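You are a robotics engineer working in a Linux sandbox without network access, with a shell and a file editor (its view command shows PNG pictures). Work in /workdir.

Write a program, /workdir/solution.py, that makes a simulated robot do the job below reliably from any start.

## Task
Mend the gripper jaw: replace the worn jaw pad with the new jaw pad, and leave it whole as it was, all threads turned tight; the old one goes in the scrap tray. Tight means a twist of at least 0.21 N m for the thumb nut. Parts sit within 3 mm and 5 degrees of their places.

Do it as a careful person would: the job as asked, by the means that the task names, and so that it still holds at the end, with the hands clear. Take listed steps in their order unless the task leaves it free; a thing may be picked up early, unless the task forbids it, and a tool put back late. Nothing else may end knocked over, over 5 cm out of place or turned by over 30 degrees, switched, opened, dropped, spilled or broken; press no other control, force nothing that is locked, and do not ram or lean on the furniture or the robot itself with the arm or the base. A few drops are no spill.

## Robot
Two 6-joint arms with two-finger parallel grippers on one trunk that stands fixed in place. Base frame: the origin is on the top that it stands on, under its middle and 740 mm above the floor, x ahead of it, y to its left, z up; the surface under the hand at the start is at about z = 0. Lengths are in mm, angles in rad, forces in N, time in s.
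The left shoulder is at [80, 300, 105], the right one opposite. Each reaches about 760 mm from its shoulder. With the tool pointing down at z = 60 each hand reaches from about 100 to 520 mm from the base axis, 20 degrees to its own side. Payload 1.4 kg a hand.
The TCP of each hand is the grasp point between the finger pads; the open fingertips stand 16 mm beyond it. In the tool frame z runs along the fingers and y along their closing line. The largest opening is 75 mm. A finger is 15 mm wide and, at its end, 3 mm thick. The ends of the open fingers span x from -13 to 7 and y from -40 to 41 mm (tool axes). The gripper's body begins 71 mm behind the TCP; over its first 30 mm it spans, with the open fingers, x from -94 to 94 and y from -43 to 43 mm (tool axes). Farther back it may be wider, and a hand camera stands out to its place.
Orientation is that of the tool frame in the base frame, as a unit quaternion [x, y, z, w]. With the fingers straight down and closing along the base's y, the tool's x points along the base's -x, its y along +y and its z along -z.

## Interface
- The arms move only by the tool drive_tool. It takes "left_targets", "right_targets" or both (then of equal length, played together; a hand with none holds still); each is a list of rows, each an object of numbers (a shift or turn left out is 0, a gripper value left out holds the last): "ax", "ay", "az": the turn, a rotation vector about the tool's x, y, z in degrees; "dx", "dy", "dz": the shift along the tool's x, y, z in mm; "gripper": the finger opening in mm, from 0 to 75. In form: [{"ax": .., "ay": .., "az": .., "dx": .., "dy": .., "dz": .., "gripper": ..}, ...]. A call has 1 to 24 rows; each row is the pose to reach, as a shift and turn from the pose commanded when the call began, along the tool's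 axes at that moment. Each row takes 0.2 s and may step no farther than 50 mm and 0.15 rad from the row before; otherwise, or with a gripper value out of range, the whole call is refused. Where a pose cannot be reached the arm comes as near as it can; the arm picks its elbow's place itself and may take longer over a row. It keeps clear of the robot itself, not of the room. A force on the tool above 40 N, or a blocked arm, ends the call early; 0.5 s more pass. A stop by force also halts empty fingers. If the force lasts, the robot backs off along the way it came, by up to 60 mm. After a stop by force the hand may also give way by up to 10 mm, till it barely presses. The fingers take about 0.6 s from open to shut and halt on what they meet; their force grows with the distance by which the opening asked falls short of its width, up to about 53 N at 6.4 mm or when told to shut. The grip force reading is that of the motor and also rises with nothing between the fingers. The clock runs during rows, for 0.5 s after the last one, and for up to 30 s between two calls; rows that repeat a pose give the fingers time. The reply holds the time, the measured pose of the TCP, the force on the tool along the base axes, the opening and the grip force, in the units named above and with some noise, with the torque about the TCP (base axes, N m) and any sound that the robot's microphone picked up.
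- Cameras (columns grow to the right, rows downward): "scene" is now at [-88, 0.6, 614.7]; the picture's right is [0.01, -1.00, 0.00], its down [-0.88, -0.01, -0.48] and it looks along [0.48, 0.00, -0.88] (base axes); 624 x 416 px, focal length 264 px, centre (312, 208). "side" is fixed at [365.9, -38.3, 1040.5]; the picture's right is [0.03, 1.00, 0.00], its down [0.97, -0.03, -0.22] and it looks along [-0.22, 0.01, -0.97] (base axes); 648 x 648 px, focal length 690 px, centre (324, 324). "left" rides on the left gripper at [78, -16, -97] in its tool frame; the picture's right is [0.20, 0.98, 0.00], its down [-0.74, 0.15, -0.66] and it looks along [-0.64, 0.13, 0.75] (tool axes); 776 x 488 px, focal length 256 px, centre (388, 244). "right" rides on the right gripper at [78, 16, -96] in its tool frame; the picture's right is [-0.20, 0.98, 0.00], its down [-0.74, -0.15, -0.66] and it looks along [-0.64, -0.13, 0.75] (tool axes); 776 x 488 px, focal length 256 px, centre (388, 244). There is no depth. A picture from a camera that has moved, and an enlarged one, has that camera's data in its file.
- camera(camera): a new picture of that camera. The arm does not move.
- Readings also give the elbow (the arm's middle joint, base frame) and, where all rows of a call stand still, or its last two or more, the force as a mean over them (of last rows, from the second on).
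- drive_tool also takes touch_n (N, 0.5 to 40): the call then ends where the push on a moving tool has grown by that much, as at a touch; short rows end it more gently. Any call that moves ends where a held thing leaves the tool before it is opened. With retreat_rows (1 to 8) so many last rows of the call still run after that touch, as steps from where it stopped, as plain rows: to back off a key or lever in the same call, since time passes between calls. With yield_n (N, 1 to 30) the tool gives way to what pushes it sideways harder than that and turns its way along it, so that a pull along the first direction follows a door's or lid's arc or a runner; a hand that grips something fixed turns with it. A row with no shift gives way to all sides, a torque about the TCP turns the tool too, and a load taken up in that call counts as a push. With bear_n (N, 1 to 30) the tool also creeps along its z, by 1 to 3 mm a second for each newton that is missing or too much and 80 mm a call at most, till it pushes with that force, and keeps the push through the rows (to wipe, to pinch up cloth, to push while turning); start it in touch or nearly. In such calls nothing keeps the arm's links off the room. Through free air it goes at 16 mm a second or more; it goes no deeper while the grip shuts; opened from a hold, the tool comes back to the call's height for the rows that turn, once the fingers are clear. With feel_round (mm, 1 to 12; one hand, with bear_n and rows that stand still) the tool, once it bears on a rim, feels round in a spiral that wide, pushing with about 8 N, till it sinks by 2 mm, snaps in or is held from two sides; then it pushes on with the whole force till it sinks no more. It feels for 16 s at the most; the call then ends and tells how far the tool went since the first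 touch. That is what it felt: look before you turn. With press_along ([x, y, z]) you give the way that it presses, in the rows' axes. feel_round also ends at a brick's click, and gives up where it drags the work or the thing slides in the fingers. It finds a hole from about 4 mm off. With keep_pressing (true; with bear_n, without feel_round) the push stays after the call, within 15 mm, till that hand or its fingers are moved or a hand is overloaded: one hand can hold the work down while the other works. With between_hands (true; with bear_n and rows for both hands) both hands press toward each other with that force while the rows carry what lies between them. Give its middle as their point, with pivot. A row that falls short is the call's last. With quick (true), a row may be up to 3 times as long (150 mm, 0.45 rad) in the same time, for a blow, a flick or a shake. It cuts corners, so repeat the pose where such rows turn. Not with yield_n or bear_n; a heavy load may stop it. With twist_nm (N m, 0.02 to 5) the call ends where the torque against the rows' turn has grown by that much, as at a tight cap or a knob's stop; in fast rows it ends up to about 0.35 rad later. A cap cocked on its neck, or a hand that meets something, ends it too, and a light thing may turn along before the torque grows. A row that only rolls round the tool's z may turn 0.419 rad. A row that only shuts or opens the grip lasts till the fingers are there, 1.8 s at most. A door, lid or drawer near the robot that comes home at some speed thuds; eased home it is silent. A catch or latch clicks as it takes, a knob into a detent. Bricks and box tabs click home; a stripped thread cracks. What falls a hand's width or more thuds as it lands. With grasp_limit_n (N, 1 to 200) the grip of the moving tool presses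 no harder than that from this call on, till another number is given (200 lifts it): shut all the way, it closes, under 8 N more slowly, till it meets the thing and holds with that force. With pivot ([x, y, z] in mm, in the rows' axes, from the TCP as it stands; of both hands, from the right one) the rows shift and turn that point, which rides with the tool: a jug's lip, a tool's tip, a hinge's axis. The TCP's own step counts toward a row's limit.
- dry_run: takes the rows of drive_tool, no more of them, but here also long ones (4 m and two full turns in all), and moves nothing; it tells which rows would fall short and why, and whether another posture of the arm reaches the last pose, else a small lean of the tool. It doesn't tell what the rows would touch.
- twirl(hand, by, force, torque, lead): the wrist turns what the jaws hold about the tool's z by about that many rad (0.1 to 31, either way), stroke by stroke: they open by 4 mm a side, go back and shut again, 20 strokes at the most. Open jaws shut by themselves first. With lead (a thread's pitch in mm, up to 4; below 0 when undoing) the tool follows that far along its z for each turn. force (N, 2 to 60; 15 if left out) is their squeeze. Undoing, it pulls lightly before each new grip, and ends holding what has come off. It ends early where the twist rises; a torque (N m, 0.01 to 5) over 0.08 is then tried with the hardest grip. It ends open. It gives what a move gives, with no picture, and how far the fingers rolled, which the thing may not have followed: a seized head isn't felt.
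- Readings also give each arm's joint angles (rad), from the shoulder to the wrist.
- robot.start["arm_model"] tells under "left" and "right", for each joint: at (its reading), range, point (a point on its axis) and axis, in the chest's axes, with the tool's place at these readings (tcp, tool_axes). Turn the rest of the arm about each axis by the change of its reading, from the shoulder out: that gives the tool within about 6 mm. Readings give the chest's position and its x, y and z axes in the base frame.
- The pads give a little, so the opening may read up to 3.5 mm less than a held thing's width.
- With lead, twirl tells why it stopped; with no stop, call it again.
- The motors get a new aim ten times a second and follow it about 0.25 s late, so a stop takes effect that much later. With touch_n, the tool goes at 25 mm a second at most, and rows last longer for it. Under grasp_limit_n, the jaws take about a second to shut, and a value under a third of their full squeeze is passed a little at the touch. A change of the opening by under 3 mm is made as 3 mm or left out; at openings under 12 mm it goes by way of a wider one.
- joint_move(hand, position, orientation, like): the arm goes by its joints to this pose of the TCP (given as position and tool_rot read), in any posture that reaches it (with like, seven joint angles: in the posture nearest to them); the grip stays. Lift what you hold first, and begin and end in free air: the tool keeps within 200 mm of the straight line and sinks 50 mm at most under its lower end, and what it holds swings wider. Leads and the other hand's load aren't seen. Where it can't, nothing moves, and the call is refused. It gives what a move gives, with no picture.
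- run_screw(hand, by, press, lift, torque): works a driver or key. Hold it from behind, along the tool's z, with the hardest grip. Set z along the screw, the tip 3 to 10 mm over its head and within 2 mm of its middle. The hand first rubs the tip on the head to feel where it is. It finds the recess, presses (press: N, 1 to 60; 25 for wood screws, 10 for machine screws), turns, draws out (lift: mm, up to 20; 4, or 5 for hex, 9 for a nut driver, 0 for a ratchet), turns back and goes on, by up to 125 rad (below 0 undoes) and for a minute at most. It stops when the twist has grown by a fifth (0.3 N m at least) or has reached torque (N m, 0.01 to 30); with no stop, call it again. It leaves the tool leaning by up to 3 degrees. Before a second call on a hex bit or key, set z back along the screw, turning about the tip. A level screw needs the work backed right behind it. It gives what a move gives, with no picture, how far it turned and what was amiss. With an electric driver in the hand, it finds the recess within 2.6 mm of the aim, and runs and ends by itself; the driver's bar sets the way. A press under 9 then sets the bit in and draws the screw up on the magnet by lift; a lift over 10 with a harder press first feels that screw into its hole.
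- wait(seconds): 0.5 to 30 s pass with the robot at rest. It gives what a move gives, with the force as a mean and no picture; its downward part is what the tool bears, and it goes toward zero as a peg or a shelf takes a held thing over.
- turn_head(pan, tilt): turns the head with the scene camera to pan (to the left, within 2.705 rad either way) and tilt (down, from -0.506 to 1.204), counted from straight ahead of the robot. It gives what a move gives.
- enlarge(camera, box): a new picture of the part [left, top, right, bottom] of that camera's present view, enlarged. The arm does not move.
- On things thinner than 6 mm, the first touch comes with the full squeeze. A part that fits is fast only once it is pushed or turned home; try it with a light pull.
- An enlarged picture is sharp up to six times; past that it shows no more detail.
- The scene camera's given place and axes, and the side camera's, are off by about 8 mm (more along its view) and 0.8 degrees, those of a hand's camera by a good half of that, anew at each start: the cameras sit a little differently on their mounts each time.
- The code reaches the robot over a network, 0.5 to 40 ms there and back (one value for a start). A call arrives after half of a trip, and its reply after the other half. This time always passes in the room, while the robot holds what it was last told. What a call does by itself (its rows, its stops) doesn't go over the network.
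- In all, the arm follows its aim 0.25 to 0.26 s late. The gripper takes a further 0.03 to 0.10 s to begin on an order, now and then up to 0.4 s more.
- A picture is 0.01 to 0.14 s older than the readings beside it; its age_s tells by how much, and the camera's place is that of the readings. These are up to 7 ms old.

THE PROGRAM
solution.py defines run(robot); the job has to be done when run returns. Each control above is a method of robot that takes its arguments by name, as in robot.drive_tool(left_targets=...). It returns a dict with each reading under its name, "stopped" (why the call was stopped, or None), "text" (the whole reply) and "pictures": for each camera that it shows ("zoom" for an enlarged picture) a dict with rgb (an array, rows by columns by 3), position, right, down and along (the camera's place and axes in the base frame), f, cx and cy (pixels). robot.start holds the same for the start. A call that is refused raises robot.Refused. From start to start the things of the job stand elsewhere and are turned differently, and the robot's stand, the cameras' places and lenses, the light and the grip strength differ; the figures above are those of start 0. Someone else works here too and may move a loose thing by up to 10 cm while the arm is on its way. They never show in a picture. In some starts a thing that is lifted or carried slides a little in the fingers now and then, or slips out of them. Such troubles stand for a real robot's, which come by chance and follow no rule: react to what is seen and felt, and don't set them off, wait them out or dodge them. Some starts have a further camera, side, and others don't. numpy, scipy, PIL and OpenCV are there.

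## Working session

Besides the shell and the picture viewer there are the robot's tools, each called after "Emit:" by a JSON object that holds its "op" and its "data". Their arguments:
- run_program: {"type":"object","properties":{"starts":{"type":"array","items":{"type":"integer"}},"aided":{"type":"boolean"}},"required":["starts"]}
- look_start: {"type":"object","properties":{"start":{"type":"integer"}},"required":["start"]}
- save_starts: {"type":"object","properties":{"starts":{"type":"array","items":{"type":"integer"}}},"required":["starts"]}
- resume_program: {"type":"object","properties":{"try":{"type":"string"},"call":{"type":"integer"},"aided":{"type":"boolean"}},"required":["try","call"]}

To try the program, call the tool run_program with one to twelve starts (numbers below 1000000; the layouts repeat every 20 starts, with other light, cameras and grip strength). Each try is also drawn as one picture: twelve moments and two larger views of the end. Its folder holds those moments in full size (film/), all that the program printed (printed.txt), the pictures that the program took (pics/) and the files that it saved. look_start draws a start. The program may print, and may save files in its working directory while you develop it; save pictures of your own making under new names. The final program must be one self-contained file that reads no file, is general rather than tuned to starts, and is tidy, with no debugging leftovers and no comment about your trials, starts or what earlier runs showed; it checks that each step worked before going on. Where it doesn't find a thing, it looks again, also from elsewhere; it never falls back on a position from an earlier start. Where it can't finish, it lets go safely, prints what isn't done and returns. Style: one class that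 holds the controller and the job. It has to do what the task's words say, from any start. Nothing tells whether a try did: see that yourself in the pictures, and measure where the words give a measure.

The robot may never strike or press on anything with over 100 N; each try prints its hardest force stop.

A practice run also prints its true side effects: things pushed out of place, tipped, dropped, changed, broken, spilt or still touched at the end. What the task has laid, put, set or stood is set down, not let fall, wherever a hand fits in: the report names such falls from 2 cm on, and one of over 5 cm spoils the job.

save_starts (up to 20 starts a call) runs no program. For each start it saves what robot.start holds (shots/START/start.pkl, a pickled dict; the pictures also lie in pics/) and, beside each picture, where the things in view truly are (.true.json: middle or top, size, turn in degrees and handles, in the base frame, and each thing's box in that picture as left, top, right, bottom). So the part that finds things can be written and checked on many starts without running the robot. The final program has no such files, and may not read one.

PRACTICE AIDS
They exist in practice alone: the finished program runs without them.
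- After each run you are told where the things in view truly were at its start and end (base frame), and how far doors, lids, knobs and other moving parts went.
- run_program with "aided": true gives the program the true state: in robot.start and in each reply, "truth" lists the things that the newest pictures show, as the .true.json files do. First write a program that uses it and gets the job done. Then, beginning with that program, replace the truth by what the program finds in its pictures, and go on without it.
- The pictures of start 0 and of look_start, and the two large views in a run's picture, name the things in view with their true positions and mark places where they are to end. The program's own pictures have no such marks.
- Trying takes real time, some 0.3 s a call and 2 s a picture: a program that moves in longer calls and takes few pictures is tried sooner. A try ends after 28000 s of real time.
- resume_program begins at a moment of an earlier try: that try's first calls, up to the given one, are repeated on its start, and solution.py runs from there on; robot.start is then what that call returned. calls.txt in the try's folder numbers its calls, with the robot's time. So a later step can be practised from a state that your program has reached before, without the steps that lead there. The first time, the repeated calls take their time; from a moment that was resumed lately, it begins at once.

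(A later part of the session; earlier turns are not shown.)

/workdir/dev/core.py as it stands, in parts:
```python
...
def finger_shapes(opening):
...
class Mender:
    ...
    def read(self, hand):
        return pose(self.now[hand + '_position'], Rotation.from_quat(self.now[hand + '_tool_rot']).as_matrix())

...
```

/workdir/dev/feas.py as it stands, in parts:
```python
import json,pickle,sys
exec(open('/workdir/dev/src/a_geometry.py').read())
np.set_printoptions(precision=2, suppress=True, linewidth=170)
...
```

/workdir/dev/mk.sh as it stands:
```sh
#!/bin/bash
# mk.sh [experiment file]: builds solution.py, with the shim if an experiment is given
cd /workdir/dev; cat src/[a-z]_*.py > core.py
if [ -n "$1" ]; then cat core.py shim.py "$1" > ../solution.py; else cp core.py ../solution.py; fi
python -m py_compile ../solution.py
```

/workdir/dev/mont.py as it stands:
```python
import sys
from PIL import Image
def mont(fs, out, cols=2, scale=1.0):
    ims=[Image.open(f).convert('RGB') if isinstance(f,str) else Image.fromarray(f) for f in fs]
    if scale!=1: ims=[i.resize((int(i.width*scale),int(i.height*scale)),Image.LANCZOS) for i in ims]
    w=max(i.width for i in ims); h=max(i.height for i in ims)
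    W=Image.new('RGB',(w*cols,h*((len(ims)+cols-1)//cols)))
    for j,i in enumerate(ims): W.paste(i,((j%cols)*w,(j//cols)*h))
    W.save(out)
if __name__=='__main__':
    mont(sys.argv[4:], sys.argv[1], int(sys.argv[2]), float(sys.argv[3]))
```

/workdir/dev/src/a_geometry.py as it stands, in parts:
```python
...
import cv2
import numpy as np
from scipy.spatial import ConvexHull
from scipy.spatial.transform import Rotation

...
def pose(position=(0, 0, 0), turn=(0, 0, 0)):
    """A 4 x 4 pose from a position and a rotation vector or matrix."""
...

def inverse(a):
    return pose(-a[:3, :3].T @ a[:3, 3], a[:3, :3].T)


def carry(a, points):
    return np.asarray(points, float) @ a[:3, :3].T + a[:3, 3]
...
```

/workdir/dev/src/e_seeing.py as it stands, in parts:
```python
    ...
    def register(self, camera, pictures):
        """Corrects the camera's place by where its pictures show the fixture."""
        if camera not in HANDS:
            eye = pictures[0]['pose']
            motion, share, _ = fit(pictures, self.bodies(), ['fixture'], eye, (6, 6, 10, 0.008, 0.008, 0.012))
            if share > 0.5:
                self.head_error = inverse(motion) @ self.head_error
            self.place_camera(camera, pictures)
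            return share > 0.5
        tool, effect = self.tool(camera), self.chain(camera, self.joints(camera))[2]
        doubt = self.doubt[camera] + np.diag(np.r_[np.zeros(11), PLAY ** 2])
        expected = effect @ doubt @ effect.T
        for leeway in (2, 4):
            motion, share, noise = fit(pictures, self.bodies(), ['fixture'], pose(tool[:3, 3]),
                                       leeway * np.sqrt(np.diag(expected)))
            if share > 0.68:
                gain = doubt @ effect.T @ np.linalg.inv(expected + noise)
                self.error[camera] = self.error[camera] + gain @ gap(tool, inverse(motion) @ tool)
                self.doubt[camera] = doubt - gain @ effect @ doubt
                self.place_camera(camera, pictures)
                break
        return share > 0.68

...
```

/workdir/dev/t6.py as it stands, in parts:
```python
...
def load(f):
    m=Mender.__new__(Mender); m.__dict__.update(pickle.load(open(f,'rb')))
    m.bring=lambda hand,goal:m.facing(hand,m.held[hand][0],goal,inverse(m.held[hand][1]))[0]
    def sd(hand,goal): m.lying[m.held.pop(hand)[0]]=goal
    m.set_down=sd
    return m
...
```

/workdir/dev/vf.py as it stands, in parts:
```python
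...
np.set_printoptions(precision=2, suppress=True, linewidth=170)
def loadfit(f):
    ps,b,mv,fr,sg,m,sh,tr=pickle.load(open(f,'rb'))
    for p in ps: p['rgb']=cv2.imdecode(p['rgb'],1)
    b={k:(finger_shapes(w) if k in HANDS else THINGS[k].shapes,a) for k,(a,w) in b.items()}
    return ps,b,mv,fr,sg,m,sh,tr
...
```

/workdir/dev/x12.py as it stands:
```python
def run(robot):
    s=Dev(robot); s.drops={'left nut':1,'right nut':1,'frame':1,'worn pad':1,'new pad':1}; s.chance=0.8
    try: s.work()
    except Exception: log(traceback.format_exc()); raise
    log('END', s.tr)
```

```bash
cd /workdir/runs/027_start7; tail -42 log.txt | grep -v likely | cut -c1-230
```

```text
      [1429:12] examine fit left nut share 0.28 moved [-0.93  2.42  1.21] [ 1.74 -1.35 -1.68] centre [200.89 160.83  58.56] tilt 114 [-47.85 -21.51] yaw 5.9 TRUE ([200.0, 160.0, 54.0], -173.0, 0)
      [1429:13] examine fit left nut share 0.38 moved [-0.75 -3.62 -1.5 ] [ 1.26 -0.21  0.64] centre [197.75 153.21  59.1 ] tilt 55 [-8.5  46.23] yaw 125.9 TRUE ([200.0, 160.0, 54.0], -173.0, 0)
      [1429:14] examine fit left nut share 0.61 moved [ 0.88  2.37 -1.77] [-0.16  1.61 -1.75] centre [199.11 155.65  57.35] tilt 55 [-6.16 46.55] yaw 126.0 TRUE ([200.0, 160.0, 54.0], -173.0, 0)
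      [1429:15] examine fit left nut share 0.64 moved [ 0.53 -0.05 -0.32] [ 0.55 -0.59  1.06] centre [199.4  155.51  57.1 ] tilt 55 [-7.36 46.11] yaw 126.0 TRUE ([200.0, 160.0, 54.0], -173.0, 0)
      [1429:16] examine fit left nut share 0.39 moved [-0.04  3.59  0.44] [ 1.23 -0.67  1.06] centre [199.09 158.91  57.72] tilt 53 [-8.6  45.24] yaw 125.5 TRUE ([200.0, 160.0, 54.0], -173.0, 0)
1430 t2044 cruise<rest<use l x24  at [220.01 444.9  115.56] yaw -126 sl 0 F [0.8, -1.8, -0.1] M [-0.04, -0.04, -0.01] w 74.4 
1431 t2045 cruise<rest<use l x3  at [198.41 465.93 115.26] yaw -130 sl 0 F [0.8, 0.1, 0.5] M [0.03, 0.02, 0.02] w 74.4 
>>>> examine [1431] left nut True guess [219. 168.] centre [197.63 156.1   65.7 ] tilt 155 yaw 177 TRUE ([200.0, 160.0, 54.0], -173.0, 0)
      [1433:0] look fit fixture share 0.42 moved [ 0.11 -0.11  0.41] [-0.   -0.01 -0.02]
      [1433:1] is_there fit right nut share 0.47 moved [ 1.2  -1.22  0.05] [ 0.02  0.01 -0.01] centre [200.89 -21.59  54.11] tilt 0 [-0.26  0.  ] yaw 0.7 TRUE ([200.0, -20.0, 55.0], 16.0, 0)
      [1436:0] look fit fixture share 0.40 moved [ 0.02 -0.13  0.5 ] [ 0.   -0.   -0.03]
1437 t2053 cruise<examine<examine r x24 {'g': 75} at [185.03 -80.4  125.41] yaw 159 sl 0 F [-1.1, -4.3, -3.1] M [-0.02, 0.02, 0.06] w 75.0 
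1438 t2055 cruise<examine<examine r x5 {'g': 75} at [184.62  -0.25 126.15] yaw 150 sl 0 F [-1.3, -3.7, -2.4] M [0.05, -0.04, 0.05] w 75.0 
      [1440:0] look fit fixture share 0.90 moved [-1.91 -0.8  -1.1 ] [-0.07  0.47  0.28]
1441 t2060 cruise<examine<examine r x15 {'g': 75} at [197.79 -63.13 122.96] yaw -121 sl 1 F [-0.9, -2.7, -2.0] M [0.01, -0.06, -0.06] w 75.0 
      [1443:0] look fit fixture share 0.74 moved [-0.25  1.1  -0.16] [ 0.03 -0.69  0.03]
1444 t2066 cruise<examine<examine r x15 {'g': 75} at [261.38 -45.71 125.38] yaw -30 sl 0 F [0.7, 4.6, 1.6] M [-0.1, -0.05, -0.05] w 75.0 
      [1446:0] look fit fixture share 0.87 moved [ 0.14 -0.75 -0.09] [ 0.08 -0.2  -0.31]
      [1446:1] examine fit right nut share 0.45 moved [-0.67 -0.57  0.08] [-0.34  0.23 -0.35] centre [199.07 -21.3   60.29] tilt 146 [30.47 -9.58] yaw -154.8 TRUE ([200.0, -20.0, 55.0], 16.0, 0)
      [1446:2] examine fit right nut share 0.56 moved [-4.39  4.61  8.61] [-2.01 -2.02  0.25] centre [195.04 -17.    69.21] tilt 144 [ 32.17 -11.09] yaw -153.2 TRUE ([200.0, -20.0, 55.0], 16.0, 0)
      [1446:3] examine fit right nut share 0.52 moved [ 1.56 -3.02 -5.96] [ 1.17 -4.22  1.35] centre [197.34 -19.66  63.73] tilt 140 [35.72 -9.37] yaw -151.3 TRUE ([200.0, -20.0, 55.0], 16.0, 0)
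      [1446:4] examine fit right nut share 0.45 moved [ 2.58 -0.72 -2.87] [ 0.31  3.44 -0.54] centre [199.34 -20.4   60.42] tilt 143 [32.94 -9.45] yaw -152.9 TRUE ([200.0, -20.0, 55.0], 16.0, 0)
      [1446:5] examine fit right nut share 0.53 moved [-0.   -0.77 -0.23] [ 0.31 -0.26  0.06] centre [200.83 -21.66  55.13] tilt 7 [-6.76  2.18] yaw -47.8 TRUE ([200.0, -20.0, 55.0], 16.0, 0)
      [1446:6] examine fit right nut share 0.99 moved [-1.04  0.42 -1.47] [-0.22  3.6  -0.09] centre [200.55 -21.19  53.72] tilt 4 [-3.17  2.41] yaw -47.6 TRUE ([200.0, -20.0, 55.0], 16.0, 0)
      [1446:7] examine fit right nut share 0.90 moved [-0.5   0.96  0.47] [1.64 3.07 0.13] centre [200.69 -20.57  54.21] tilt 1 [-0.1   0.76] yaw -47.5 TRUE ([200.0, -20.0, 55.0], 16.0, 0)
      [1446:8] examine fit right nut share 0.93 moved [-0.16  0.24  0.18] [ 0.67 -0.42 -0.7 ] centre [200.44 -20.47  54.39] tilt 1 [-0.52  0.09] yaw -48.2 TRUE ([200.0, -20.0, 55.0], 16.0, 0)
      [1446:9] examine fit right nut share 0.70 moved [ 1.17 -1.95  0.98] [-0.97 -0.42 -0.37] centre [202.13 -25.2   61.75] tilt 134 [-5.44 41.  ] yaw -99.3 TRUE ([200.0, -20.0, 55.0], 16.0, 0)
      [1446:10] examine fit right nut share 0.34 moved [-0.85  3.48 -0.82] [-1.21 -0.9  -0.64] centre [201.51 -21.89  60.73] tilt 135 [-4.36 40.21] yaw -98.9 TRUE ([200.0, -20.0, 55.0], 16.0, 0)
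      [1446:11] examine fit right nut share 0.52 moved [ 0.09 -2.4   2.68] [0.65 1.35 0.93] centre [201.26 -24.2   63.53] tilt 134 [-5.96 40.58] yaw -99.4 TRUE ([200.0, -20.0, 55.0], 16.0, 0)
      [1446:12] examine fit right nut share 0.62 moved [ 0.8  -0.04 -0.85] [1.44 3.12 3.07] centre [201.16 -24.13  62.99] tilt 132 [-10.29  41.13] yaw -99.6 TRUE ([200.0, -20.0, 55.0], 16.0, 0)
      [1446:13] examine fit right nut share 0.45 moved [ 0.36 -1.23  0.37] [-0.1  -0.59 -0.34] centre [199.59 -23.34  61.96] tilt 146 [24.81 20.31] yaw 10.5 TRUE ([200.0, -20.0, 55.0], 16.0, 0)
      [1446:14] examine fit right nut share 0.45 moved [ 1.03  0.62 -2.05] [-4.7   1.08 -2.25] centre [200.58 -23.76  59.51] tilt 150 [24.6  15.36] yaw 10.8 TRUE ([200.0, -20.0, 55.0], 16.0, 0)
      [1446:15] examine fit right nut share 0.68 moved [-0.26 -0.5   7.8 ] [0.81 9.42 3.43] centre [198.35 -23.86  66.67] tilt 156 [15.23 17.27] yaw 13.0 TRUE ([200.0, -20.0, 55.0], 16.0, 0)
      [1446:16] examine fit right nut share 0.49 moved [ 1.22  2.96 -2.25] [-2.49  2.39  0.52] centre [199.08 -21.35  64.15] tilt 160 [12.87 15.09] yaw 14.1 TRUE ([200.0, -20.0, 55.0], 16.0, 0)
1447 t2075 cruise<rest<use r x24  at [ 282.81 -356.87  115.5 ] yaw -165 sl 0 F [0.6, 1.2, 0.6] M [0.03, -0.02, 0.06] w 75.0 
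1448 t2078 cruise<rest<use r x11  at [ 199.2  -465.89  113.72] yaw 130 sl 0 F [1.3, 0.5, -0.4] M [0.01, -0.01, 0.01] w 75.0 
>>>> examine [1448] right nut True guess [222. -24.] centre [200.44 -20.47  54.39] tilt 1 yaw -100 TRUE ([200.0, -20.0, 55.0], 16.0, 0)
END [{'name': 'new jaw pad', 'centre': [200.0, 70.0, 42.0], 'size': [112.0, 44.0, 26.0], 'yaw': 90.0, 'tilt': 0, 'foot_top_z': [29.0, 55.0]}, {'name': 'clamp frame', 'centre': [199.0, 70.0, 38.0], 'size': [220.0, 52.0, 10.0], 'yaw
```

```bash
cd /workdir/dev; python - <<'E'
import re
s=open('vf.py').read()
s=s.replace("    for p in ps: p['rgb']=cv2.imdecode(p['rgb'],1)\n","    ps=[unpack(p) for p in ps]\n")
s=s.replace("def loadfit(f):","def unpack(p):\n    p=dict(p); p['rgb']=cv2.imdecode(p['rgb'],1); p['hands']={h:(finger_shapes(w),a) for h,(w,a) in p['hands'].items()}; return p\ndef loadfit(f):")
open('vf.py','w').write(s)
E
grep -E 'is_there|search fit' ../runs/027_start7/log.txt | tail -22 | cut -c1-200; grep -E 'is_there|search fit' ../runs/027_start0/log.txt | head -30 | cut -c1-200
```

```text
      [765:1] search fit tray share 0.38 moved [ 0.16 -0.67  0.02] [-0.03  0.06  0.24] centre [ 215.95 -227.17   16.86] tilt 0 [0.1  0.12] yaw 4.2 TRUE ([210.0, -221.0, 18.0], -90.0, 0)
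      [780:1] is_there fit worn pad share 0.63 moved [-0.05 -0.21  0.  ] [ 0.   -0.   -0.01] centre [ 214.63 -219.7    16.28] tilt 0 [-0.44  0.03] yaw 0.8 TRUE ([211.0, -220.0, 17.0], -90.0, 0)
      [782:1] is_there fit new pad share 0.33 moved [-0.28 -0.01 -0.04] [ 0.   -0.   -0.04] centre [198.25  70.86  44.13] tilt 0 [-0.12 -0.21] yaw -178.9 TRUE ([200.0, 71.0, 42.0], 90.0, 0)
      [815:1] is_there fit frame share 0.62 moved [-0.23 -0.   -0.04] [-0.01 -0.    0.12] centre [199.04  69.39  37.7 ] tilt 0 [ 0.04 -0.28] yaw 1.0 TRUE ([200.0, 71.0, 38.0], -90.0, 0)
      [817:1] is_there fit right nut share 0.62 moved [ 2.38 -1.08  0.25] [ 0.04  0.01 -0.  ] centre [137.62 -90.46   9.75] tilt 2 [-0.59  1.53] yaw -159.1 TRUE ([135.0, -88.0, 12.0], -21.0, 0)
      [867:0] search fit tray share 0.28 moved [ 1.12 -0.75 -0.12] [-0.04  0.05  1.73] centre [ 214.36 -223.24   17.38] tilt 0 [0.05 0.04] yaw 2.9 TRUE ([210.0, -221.0, 18.0], -90.0, 0)
      [867:1] search fit tray share 0.42 moved [ 1.18  0.06 -0.01] [-0.09  0.07  1.19] centre [ 215.56 -223.15   17.38] tilt 0 [0.12 0.13] yaw 4.1 TRUE ([210.0, -221.0, 18.0], -90.0, 0)
      [868:0] search fit tray share 0.32 moved [-4.31  1.04 -0.91] [-0.07  0.04  2.68] centre [ 214.71 -223.93   16.59] tilt 0 [0.04 0.07] yaw 2.7 TRUE ([210.0, -221.0, 18.0], -90.0, 0)
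      [868:1] search fit tray share 0.33 moved [ 0.02  0.13 -0.05] [-0.01  0.04 -0.01] centre [ 214.74 -223.81   16.54] tilt 0 [0.08 0.08] yaw 2.7 TRUE ([210.0, -221.0, 18.0], -90.0, 0)
      [883:1] is_there fit worn pad share 0.65 moved [-0.   -0.17  0.01] [-0.01 -0.    0.09] centre [ 214.67 -219.66   16.28] tilt 0 [-0.44  0.04] yaw 0.9 TRUE ([211.0, -220.0, 17.0], -90.0, 0)
      [885:1] is_there fit new pad share 0.33 moved [-0.27 -0.01 -0.04] [ 0.   -0.   -0.04] centre [198.26  70.86  44.13] tilt 0 [-0.12 -0.21] yaw -178.9 TRUE ([200.0, 71.0, 42.0], 90.0, 0)
      [918:1] is_there fit frame share 0.62 moved [-0.22 -0.   -0.03] [-0.01 -0.01  0.16] centre [199.05  69.39  37.71] tilt 0 [ 0.03 -0.28] yaw 1.0 TRUE ([200.0, 71.0, 38.0], -90.0, 0)
      [920:1] is_there fit right nut share 0.62 moved [ 2.4  -1.05  0.25] [ 0.04  0.01 -0.  ] centre [137.64 -90.44   9.75] tilt 2 [-0.59  1.53] yaw -159.1 TRUE ([135.0, -88.0, 12.0], -21.0, 0)
      [1319:0] search fit tray share 0.35 moved [ 1.76 -2.14  0.07] [-0.06  0.06  2.51] centre [ 215.   -224.62   17.57] tilt 0 [0.06 0.06] yaw 3.7 TRUE ([210.0, -221.0, 18.0], -90.0, 0)
      [1319:1] search fit tray share 0.37 moved [ 0.1  -0.72  0.05] [-0.03  0.05  0.14] centre [ 215.11 -225.33   17.63] tilt 0 [0.11 0.1 ] yaw 3.8 TRUE ([210.0, -221.0, 18.0], -90.0, 0)
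      [1320:0] search fit tray share 0.45 moved [-4.3   0.89 -0.85] [-0.07  0.04  2.74] centre [ 214.71 -224.08   16.65] tilt 0 [0.04 0.07] yaw 2.7 TRUE ([210.0, -221.0, 18.0], -90.0, 0)
      [1320:1] search fit tray share 0.35 moved [-0.01  0.16 -0.05] [-0.02  0.04  0.01] centre [ 214.71 -223.92   16.6 ] tilt 0 [0.08 0.08] yaw 2.8 TRUE ([210.0, -221.0, 18.0], -90.0, 0)
      [1322:1] is_there fit worn pad share 0.65 moved [-0.01 -0.21  0.01] [-0.01 -0.    0.09] centre [ 214.66 -219.7    16.29] tilt 0 [-0.44  0.04] yaw 0.9 TRUE ([211.0, -220.0, 17.0], -90.0, 0)
      [1324:1] is_there fit new pad share 0.33 moved [-0.66 -0.01 -0.09] [ 0.   -0.01 -0.01] centre [197.87  70.85  44.08] tilt 0 [-0.13 -0.21] yaw -178.9 TRUE ([200.0, 70.0, 42.0], 90.0, 0)
      [1358:1] is_there fit frame share 0.45 moved [-0.82 -0.01 -0.12] [-0.01  0.01  0.09] centre [198.45  69.38  37.62] tilt 0 [ 0.05 -0.28] yaw 0.9 TRUE ([199.0, 70.0, 38.0], -90.0, 0)
      [1417:1] is_there fit left nut share 0.43 moved [ 1.1  -2.59 -0.2 ] [0.02 0.03 0.  ] centre [198.88 158.38  53.18] tilt 1 [0.25 0.55] yaw 0.7 TRUE ([200.0, 160.0, 54.0], -173.0, 0)
      [1433:1] is_there fit right nut share 0.47 moved [ 1.2  -1.22  0.05] [ 0.02  0.01 -0.01] centre [200.89 -21.59  54.11] tilt 0 [-0.26  0.  ] yaw 0.7 TRUE ([200.0, -20.0, 55.0], 16.0, 0)
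      [11:0] search fit fixture share 0.90 moved [ 15.9    5.76 -23.9 ] [-0.05  0.51  1.39]
      [11:1] search fit fixture share 0.90 moved [ 0.07  0.   -0.12] [-0.02  0.02 -0.01]
      [39:0] search fit tray share 0.62 moved [-1.73  0.67 -5.89] [0.55 0.05 1.55] centre [ 274.29 -323.5    11.61] tilt 1 [ 0.06 -0.55] yaw 1.5 TRUE ([260.0, -320.0, 18.0], -90.0, 0)
      [39:1] search fit tray share 0.61 moved [ 0.18 -0.15 -0.27] [ 0.01 -0.03 -0.02] centre [ 274.45 -323.66   11.34] tilt 1 [ 0.03 -0.56] yaw 1.5 TRUE ([260.0, -320.0, 18.0], -90.0, 0)
      [41:0] search fit new pad share 1.00 moved [ 2.64  2.13 -1.38] [ 0.1   0.18 -1.02] centre [248.68 299.1   11.62] tilt 0 [ 0.18 -0.1 ] yaw 35.0 TRUE ([252.0, 298.0, 13.0], -57.0, 0)
      [41:1] search fit new pad share 1.00 moved [ 0.15  0.14 -0.28] [0.07 0.14 0.06] centre [248.87 299.23  11.34] tilt 0 [ 0.32 -0.17] yaw 35.0 TRUE ([252.0, 298.0, 13.0], -57.0, 0)
      [154:0] search fit tray share 0.78 moved [ 3.64 -3.09 -6.06] [ 0.59  0.39 -0.23] centre [ 274.66 -323.71   11.44] tilt 1 [ 0.39 -0.6 ] yaw 1.3 TRUE ([260.0, -320.0, 18.0], -90.0, 0)
      [154:1] search fit tray share 0.73 moved [-0.03  0.05 -0.08] [-0.16  0.12 -0.04] centre [ 274.67 -323.62   11.36] tilt 1 [ 0.5  -0.44] yaw 1.3 TRUE ([260.0, -320.0, 18.0], -90.0, 0)
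      [155:0] search fit tray share 0.63 moved [-1.75  0.68 -5.88] [0.55 0.03 1.55] centre [ 274.26 -323.49   11.62] tilt 1 [ 0.04 -0.55] yaw 1.6 TRUE ([260.0, -320.0, 18.0], -90.0, 0)
      [155:1] search fit tray share 0.62 moved [ 0.16 -0.15 -0.24] [ 0.05 -0.05  0.01] centre [ 274.41 -323.65   11.38] tilt 1 [-0.01 -0.6 ] yaw 1.6 TRUE ([260.0, -320.0, 18.0], -90.0, 0)
      [172:1] is_there fit worn pad share 0.95 moved [-0.27  0.16 -0.46] [-0.01  0.01  0.11] centre [253.3  -29.69  41.54] tilt 0 [0.01 0.01] yaw 1.5 TRUE ([250.0, -30.0, 42.0], -90.0, 0)
      [174:1] is_there fit new pad share 1.00 moved [ 0.73  0.6  -0.26] [ 0.11  0.14 -0.11] centre [248.66 299.05  12.74] tilt 0 [ 0.14 -0.11] yaw 34.9 TRUE ([252.0, 298.0, 13.0], -57.0, 0)
      [176:1] is_there fit frame share 0.95 moved [-0.85 -0.11  0.15] [0.12 0.32 0.31] centre [252.75 -29.98  38.15] tilt 0 [ 0.32 -0.12] yaw 1.7 TRUE ([249.0, -30.0, 38.0], -90.0, 0)
      [178:1] is_there fit right nut share 0.88 moved [-0.65 -0.14 -0.26] [-0.02  0.02  0.04] centre [ 255.1  -119.96   54.74] tilt 0 [0.02 0.02] yaw 1.4 TRUE ([250.0, -120.0, 55.0], -90.0, 0)
      [283:0] search fit tray share 0.77 moved [ 3.64 -3.05 -5.87] [0.55 0.32 0.01] centre [ 274.72 -323.67   11.63] tilt 1 [ 0.32 -0.55] yaw 1.3 TRUE ([260.0, -320.0, 18.0], -90.0, 0)
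      [283:1] search fit tray share 0.75 moved [ 0.08 -0.05 -0.21] [-0.16  0.11 -0.06] centre [ 274.84 -323.67   11.42] tilt 1 [ 0.43 -0.39] yaw 1.2 TRUE ([260.0, -320.0, 18.0], -90.0, 0)
      [284:0] search fit tray share 0.64 moved [-1.75  0.79 -5.57] [ 0.49 -0.02  1.5 ] centre [ 274.24 -323.36   11.93] tilt 0 [-0.02 -0.49] yaw 1.5 TRUE ([260.0, -320.0, 18.0], -90.0, 0)
      [284:1] search fit tray share 0.62 moved [ 0.   -0.01 -0.06] [ 0.02 -0.08  0.08] centre [ 274.22 -323.37   11.87] tilt 1 [-0.09 -0.51] yaw 1.6 TRUE ([260.0, -320.0, 18.0], -90.0, 0)
      [301:1] is_there fit worn pad share 0.95 moved [-0.29  0.2  -0.48] [-0.03  0.01  0.07] centre [253.29 -29.65  41.52] tilt 0 [0.01 0.03] yaw 1.4 TRUE ([250.0, -30.0, 42.0], -90.0, 0)
      [303:1] is_there fit new pad share 1.00 moved [ 0.49  0.54 -0.27] [ 0.08  0.14 -0.03] centre [248.42 298.99  12.73] tilt 0 [ 0.14 -0.08] yaw 35.0 TRUE ([252.0, 298.0, 13.0], -57.0, 0)
      [305:1] is_there fit frame share 0.95 moved [-0.75 -0.11  0.07] [-0.04  0.29  0.18] centre [252.85 -29.96  38.07] tilt 0 [0.29 0.04] yaw 1.6 TRUE ([250.0, -30.0, 38.0], -90.0, 0)
      [307:1] is_there fit left nut share 0.95 moved [ 0.12 -0.75 -0.22] [ 0.01 -0.02  0.  ] centre [185.9  112.44   9.02] tilt 1 [0.8  0.95] yaw 139.8 TRUE ([185.0, 113.0, 12.0], -59.0, 0)
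      [338:0] search fit tray share 0.78 moved [ 3.37 -3.06 -6.25] [ 0.54  0.36 -0.  ] centre [ 274.67 -323.76   11.25] tilt 1 [ 0.36 -0.54] yaw 1.2 TRUE ([260.0, -320.0, 18.0], -90.0, 0)
      [338:1] search fit tray share 0.78 moved [ 0.13 -0.13 -0.28] [-0.1   0.1  -0.01] centre [ 274.83 -323.85   10.97] tilt 1 [ 0.45 -0.44] yaw 1.2 TRUE ([260.0, -320.0, 18.0], -90.0, 0)
      [339:0] search fit tray share 0.64 moved [-1.88  0.72 -5.89] [ 0.52 -0.03  1.54] centre [ 274.12 -323.43   11.61] tilt 1 [-0.02 -0.52] yaw 1.5 TRUE ([260.0, -320.0, 18.0], -90.0, 0)
      [339:1] search fit tray share 0.62 moved [ 0.08 -0.06 -0.14] [ 0.02 -0.05  0.02] centre [ 274.18 -323.5    11.47] tilt 1 [-0.07 -0.53] yaw 1.6 TRUE ([260.0, -320.0, 18.0], -90.0, 0)
      [398:1] is_there fit worn pad share 0.53 moved [3.9  3.88 0.5 ] [ 0.02  0.06 -0.38] centre [257.48 -25.97  42.5 ] tilt 0 [ 0.06 -0.02] yaw 1.0 TRUE ([250.0, -30.0, 42.0], -90.0, 0)
      [400:1] is_there fit new pad share 1.00 moved [ 0.46  0.34 -0.53] [ 0.07  0.12 -0.05] centre [248.39 298.79  12.47] tilt 0 [ 0.12 -0.07] yaw 35.0 TRUE ([252.0, 298.0, 13.0], -57.0, 0)
      [402:1] is_there fit left nut share 0.96 moved [ 0.12 -0.79 -0.29] [ 0.02 -0.02  0.01] centre [185.91 112.4    8.96] tilt 1 [0.8  0.94] yaw 139.8 TRUE ([185.0, 113.0, 12.0], -59.0, 0)
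      [404:1] is_there fit right nut share 0.98 moved [ 0.99 -0.32 -0.2 ] [-0.04 -0.03  0.05] centre [ 158.31 -147.55   11.55] tilt 179 [0.7  0.37] yaw 121.5 TRUE ([152.0, -145.0, 12.0], 171.0, 180)
```

```bash
cd /workdir/dev; python vf.py 027_start7 0.75 3 1319:1 1324:1 1358:1 1417:1 1322:1 027_start0/154:1; grep -E 'fit fixture' ../runs/027_start7/log.txt | head -12 | cut -c1-200
```

```text
      [11:0] search fit fixture share 0.93 moved [-0.21  1.37  3.31] [ 0.1  -0.16  0.71]
      [11:1] search fit fixture share 0.93 moved [ 0.01 -0.   -0.01] [ 0.01 -0.02  0.01]
      [13:0] look fit fixture share 0.98 moved [-3.09 -1.17  2.46] [ 0.07 -0.14  0.  ]
      [17:0] look fit fixture share 0.87 moved [-11.97   2.51  -4.18] [ 1.74  2.75 -1.  ]
      [21:0] look fit fixture share 0.88 moved [-0.25  0.67  0.99] [-0.27 -0.42 -0.18]
      [28:0] look fit fixture share 0.87 moved [-24.14   2.01  -2.2 ] [ 1.81 -1.91 -4.29]
      [32:0] look fit fixture share 0.87 moved [ 0.93 -0.25 -0.12] [ 0.24  0.26 -0.24]
      [46:0] look fit fixture share 0.90 moved [0.21 0.07 0.03] [ 0.1   0.17 -0.03]
      [51:0] look fit fixture share 0.87 moved [ 0.88 -0.18  0.48] [-0.16 -0.08  0.21]
      [58:0] look fit fixture share 0.89 moved [-0.22 -0.57  0.23] [ 0.07  0.13 -0.2 ]
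      [67:0] look fit fixture share 0.88 moved [-0.38  0.37  0.01] [ 0.01  0.19 -0.01]
      [75:0] look fit fixture share 0.88 moved [ 0.42 -0.25  0.23] [-0.03 -0.01 -0.09]
```

View /tmp/a.png

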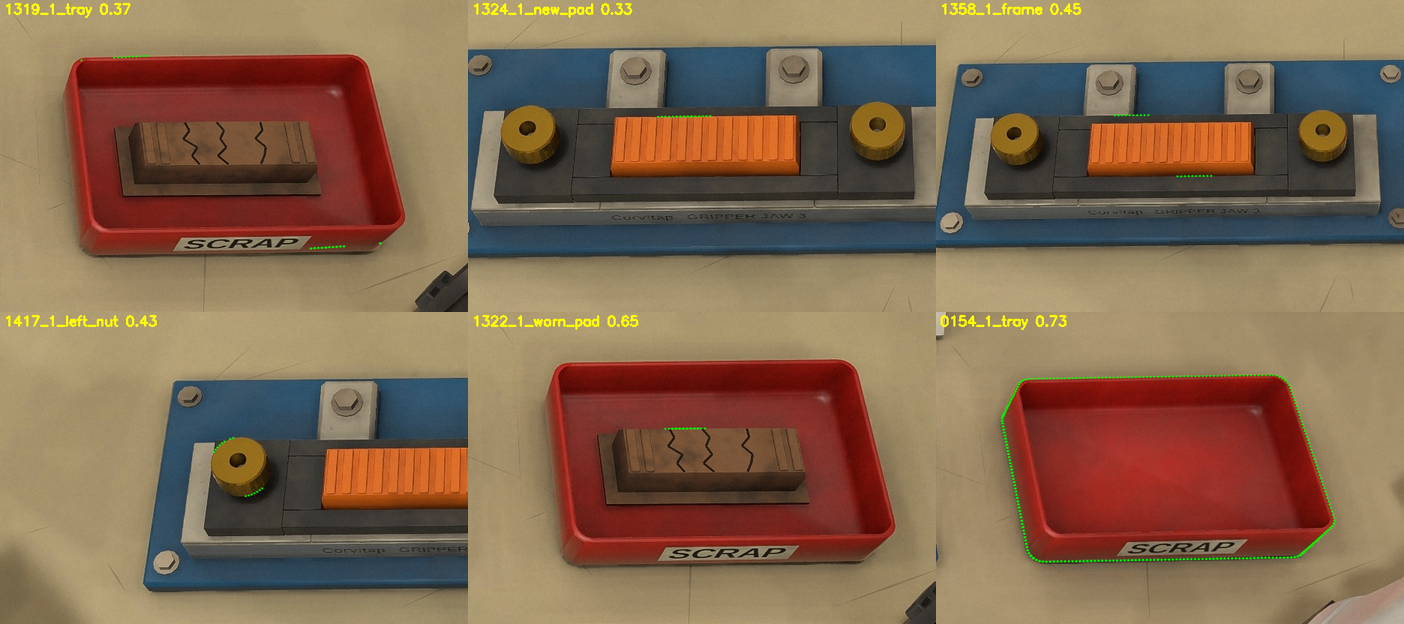

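```bash
cd /workdir/dev; python - <<'E'
import pickle,glob,numpy as np
for f in sorted(glob.glob('../runs/027_start7/exam_*.pkl'))+sorted(glob.glob('../runs/027_start0/exam_*.pkl')):
    name,guess,lying,views,r,at,tr=pickle.load(open(f,'rb'))
    R=views[0]['pose'][:3,:3]
    t=tr['things'] if isinstance(tr,dict) else tr
    T={'frame': 'clamp frame', 'worn pad': 'worn jaw pad', 'new pad': 'new jaw pad', 'left nut': 'thumb nut', 'right nut': 'thumb nut'}[name]
    print(f[-22:],name,len(views),r,'%.0e'%np.abs(R@R.T-np.eye(3)).max(),guess[:2,3].round(),[(x['centre'],x['yaw'],x['tilt']) for x in t if x['name']==T])
E
```

```text
7_start7/exam_0162.pkl left nut 4 True 4e-15 [222. 327.] [([228.0, 328.0, 14.0], -163.0, 90), ([200.0, -20.0, 55.0], -90.0, 0)]
7_start7/exam_0293.pkl right nut 3 True 1e-12 [135. -90.] [([228.0, 328.0, 14.0], -163.0, 90), ([135.0, -88.0, 12.0], -21.0, 0)]
7_start7/exam_0346.pkl frame 4 True 3e-10 [264.  81.] [([249.0, 78.0, 33.0], -89.0, 13)]
7_start7/exam_0436.pkl worn pad 4 True 6e-08 [ 228. -117.] [([217.0, -107.0, 39.0], -85.0, 18)]
7_start7/exam_0524.pkl new pad 4 True 2e-05 [210. 393.] [([213.0, 396.0, 13.0], -170.0, 0)]
7_start7/exam_0638.pkl frame 4 True 4e-03 [342.  63.] [([343.0, 62.0, 5.0], -91.0, 0)]
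7_start7/exam_0685.pkl frame 3 False 4e-03 [-60.  -6.] [([342.0, 62.0, 5.0], -93.0, 0)]
7_start7/exam_0699.pkl frame 4 True 4e-03 [339.  63.] [([342.0, 62.0, 5.0], -93.0, 0)]
7_start7/exam_0778.pkl left nut 4 True 4e-03 [222. 327.] [([228.0, 328.0, 14.0], -163.0, 90), ([135.0, -88.0, 12.0], -21.0, 0)]
7_start7/exam_0798.pkl new pad 4 False 4e-03 [219.  69.] [([200.0, 71.0, 42.0], 90.0, 0)]
7_start7/exam_0813.pkl new pad 4 False 4e-03 [199.  71.] [([200.0, 71.0, 42.0], 90.0, 0)]
7_start7/exam_0858.pkl left nut 4 True 4e-03 [198. 276.] [([200.0, 278.0, 12.0], -46.0, 0), ([135.0, -88.0, 12.0], -21.0, 0)]
7_start7/exam_0881.pkl left nut 4 True 4e-03 [198. 276.] [([200.0, 278.0, 12.0], -46.0, 0), ([135.0, -88.0, 12.0], -21.0, 0)]
7_start7/exam_0901.pkl new pad 4 False 4e-03 [216.  69.] [([200.0, 71.0, 42.0], 90.0, 0)]
7_start7/exam_0916.pkl new pad 4 False 4e-03 [199.  71.] [([200.0, 71.0, 42.0], 90.0, 0)]
7_start7/exam_1341.pkl new pad 4 False 4e-03 [216.  72.] [([200.0, 70.0, 42.0], 90.0, 0)]
7_start7/exam_1356.pkl new pad 4 False 4e-03 [199.  71.] [([200.0, 70.0, 42.0], 90.0, 0)]
7_start7/exam_1369.pkl frame 3 False 4e-03 [-60.  -6.] [([199.0, 70.0, 38.0], -90.0, 0)]
7_start7/exam_1384.pkl frame 4 False 4e-03 [  60. -312.] [([199.0, 70.0, 38.0], -90.0, 0)]
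7_start7/exam_1399.pkl frame 4 False 4e-03 [ 54. 297.] [([199.0, 70.0, 38.0], -90.0, 0)]
7_start7/exam_1415.pkl frame 4 False 4e-03 [199.  69.] [([199.0, 70.0, 38.0], -90.0, 0)]
7_start7/exam_1431.pkl left nut 4 True 4e-03 [219. 168.] [([200.0, 160.0, 54.0], -173.0, 0), ([200.0, -20.0, 55.0], 16.0, 0)]
7_start7/exam_1448.pkl right nut 4 True 4e-03 [222. -24.] [([200.0, 160.0, 54.0], -173.0, 0), ([200.0, -20.0, 55.0], 16.0, 0)]
7_start0/exam_0170.pkl left nut 4 True 5e-15 [183. 111.] [([185.0, 113.0, 12.0], -59.0, 0), ([250.0, -120.0, 55.0], -90.0, 0)]
7_start0/exam_0299.pkl right nut 4 True 1e-12 [ 153. -147.] [([185.0, 113.0, 12.0], -59.0, 0), ([152.0, -145.0, 12.0], 171.0, 180)]
7_start0/exam_0351.pkl frame 3 False 3e-10 [-60.  -9.] [([250.0, -30.0, 38.0], -90.0, 0)]
7_start0/exam_0366.pkl frame 4 False 8e-10 [  66. -312.] [([250.0, -30.0, 38.0], -90.0, 0)]
7_start0/exam_0381.pkl frame 4 False 3e-09 [ 51. 294.] [([250.0, -30.0, 38.0], -90.0, 0)]
7_start0/exam_0396.pkl frame 4 True 8e-09 [203.  -2.] [([250.0, -30.0, 38.0], -90.0, 0)]
7_start0/exam_0433.pkl frame 3 False 2e-06 [-60.  -9.] [([250.0, -30.0, 38.0], -90.0, 0)]
7_start0/exam_0448.pkl frame 4 False 6e-06 [  66. -312.] [([250.0, -30.0, 38.0], -90.0, 0)]
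7_start0/exam_0463.pkl frame 4 False 2e-05 [ 51. 291.] [([250.0, -30.0, 38.0], -90.0, 0)]
7_start0/exam_0480.pkl frame 4 True 5e-05 [240. -33.] [([250.0, -30.0, 38.0], -90.0, 0)]
7_start0/exam_0498.pkl worn pad 4 False 4e-04 [276. -33.] [([250.0, -30.0, 42.0], -90.0, 0)]
7_start0/exam_0500.pkl worn pad 1 True 1e-03 [ 615. -576.] [([250.0, -30.0, 42.0], -90.0, 0)]
7_start0/exam_0532.pkl frame 3 False 4e-03 [-60. -15.] [([250.0, -30.0, 38.0], -90.0, 0)]
7_start0/exam_0547.pkl frame 4 False 4e-03 [  66. -312.] [([250.0, -30.0, 38.0], -90.0, 0)]
7_start0/exam_0562.pkl frame 4 False 4e-03 [ 51. 288.] [([250.0, -30.0, 38.0], -90.0, 0)]
7_start0/exam_0576.pkl frame 4 True 4e-03 [248. -28.] [([250.0, -30.0, 38.0], -90.0, 0)]
7_start0/exam_0594.pkl worn pad 4 False 4e-03 [276. -33.] [([250.0, -30.0, 42.0], -90.0, 0)]
7_start0/exam_0596.pkl worn pad 1 False 4e-03 [ 615. -579.] [([250.0, -30.0, 42.0], -90.0, 0)]
7_start0/exam_0602.pkl worn pad 2 False 4e-03 [ 222. -345.] [([250.0, -30.0, 42.0], -90.0, 0)]
7_start0/exam_0614.pkl worn pad 4 False 4e-03 [ 612. -525.] [([250.0, -30.0, 42.0], -90.0, 0)]
7_start0/exam_0648.pkl frame 3 False 4e-03 [-60. -15.] [([250.0, -30.0, 38.0], -90.0, 0)]
7_start0/exam_0663.pkl frame 4 False 4e-03 [  66. -315.] [([250.0, -30.0, 38.0], -90.0, 0)]
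7_start0/exam_0678.pkl frame 4 False 4e-03 [ 51. 288.] [([250.0, -30.0, 38.0], -90.0, 0)]
7_start0/exam_0693.pkl frame 4 True 4e-03 [254. -27.] [([250.0, -30.0, 38.0], -90.0, 0)]
7_start0/exam_0714.pkl worn pad 4 True 4e-03 [276. -33.] [([250.0, -30.0, 42.0], -90.0, 0)]
```

```bash
cd /workdir/dev; python - <<'E'
s=open('src/a_geometry.py').read()
s=s.replace('''def inverse(a):
    return pose(-a[:3, :3].T @ a[:3, 3], a[:3, :3].T)


''','')
s=s.replace("import numpy as np\n","import numpy as np\nfrom numpy.linalg import inv as inverse\n")
open('src/a_geometry.py','w').write(s)
for f in ('b_vision','e_seeing'):
    s=open(f'src/{f}.py').read(); s=s.replace('np.linalg.inv(','inverse('); open(f'src/{f}.py','w').write(s)
E
./mk.sh x12.py; grep -E '^ +\[(160|856):' ../runs/027_start7/log.txt | cut -c1-190; grep -B12 -E '^ +\[(160|856):1\]' ../runs/027_start7/log.txt | grep likely | cut -c1-260
python vf.py 027_start7 0.6 4 160:1r 160:2r 160:3r 160:4r 856:1r 856:2r 856:3r 856:4r
```

```text
Traceback (most recent call last):
  File "/workdir/dev/vf.py", line 23, in <module>
    f=sorted(glob.glob(f'/workdir/runs/{r}/fit_{int(n):04d}_{k}_*'))[-1]
      ~~~~~~~~~~~~~~~~~~~~~~~~~~~~~~~~~~~~~~~~~~~~~~~~~~~~~~~~~~~~~~^^^^
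IndexError: list index out of range
```

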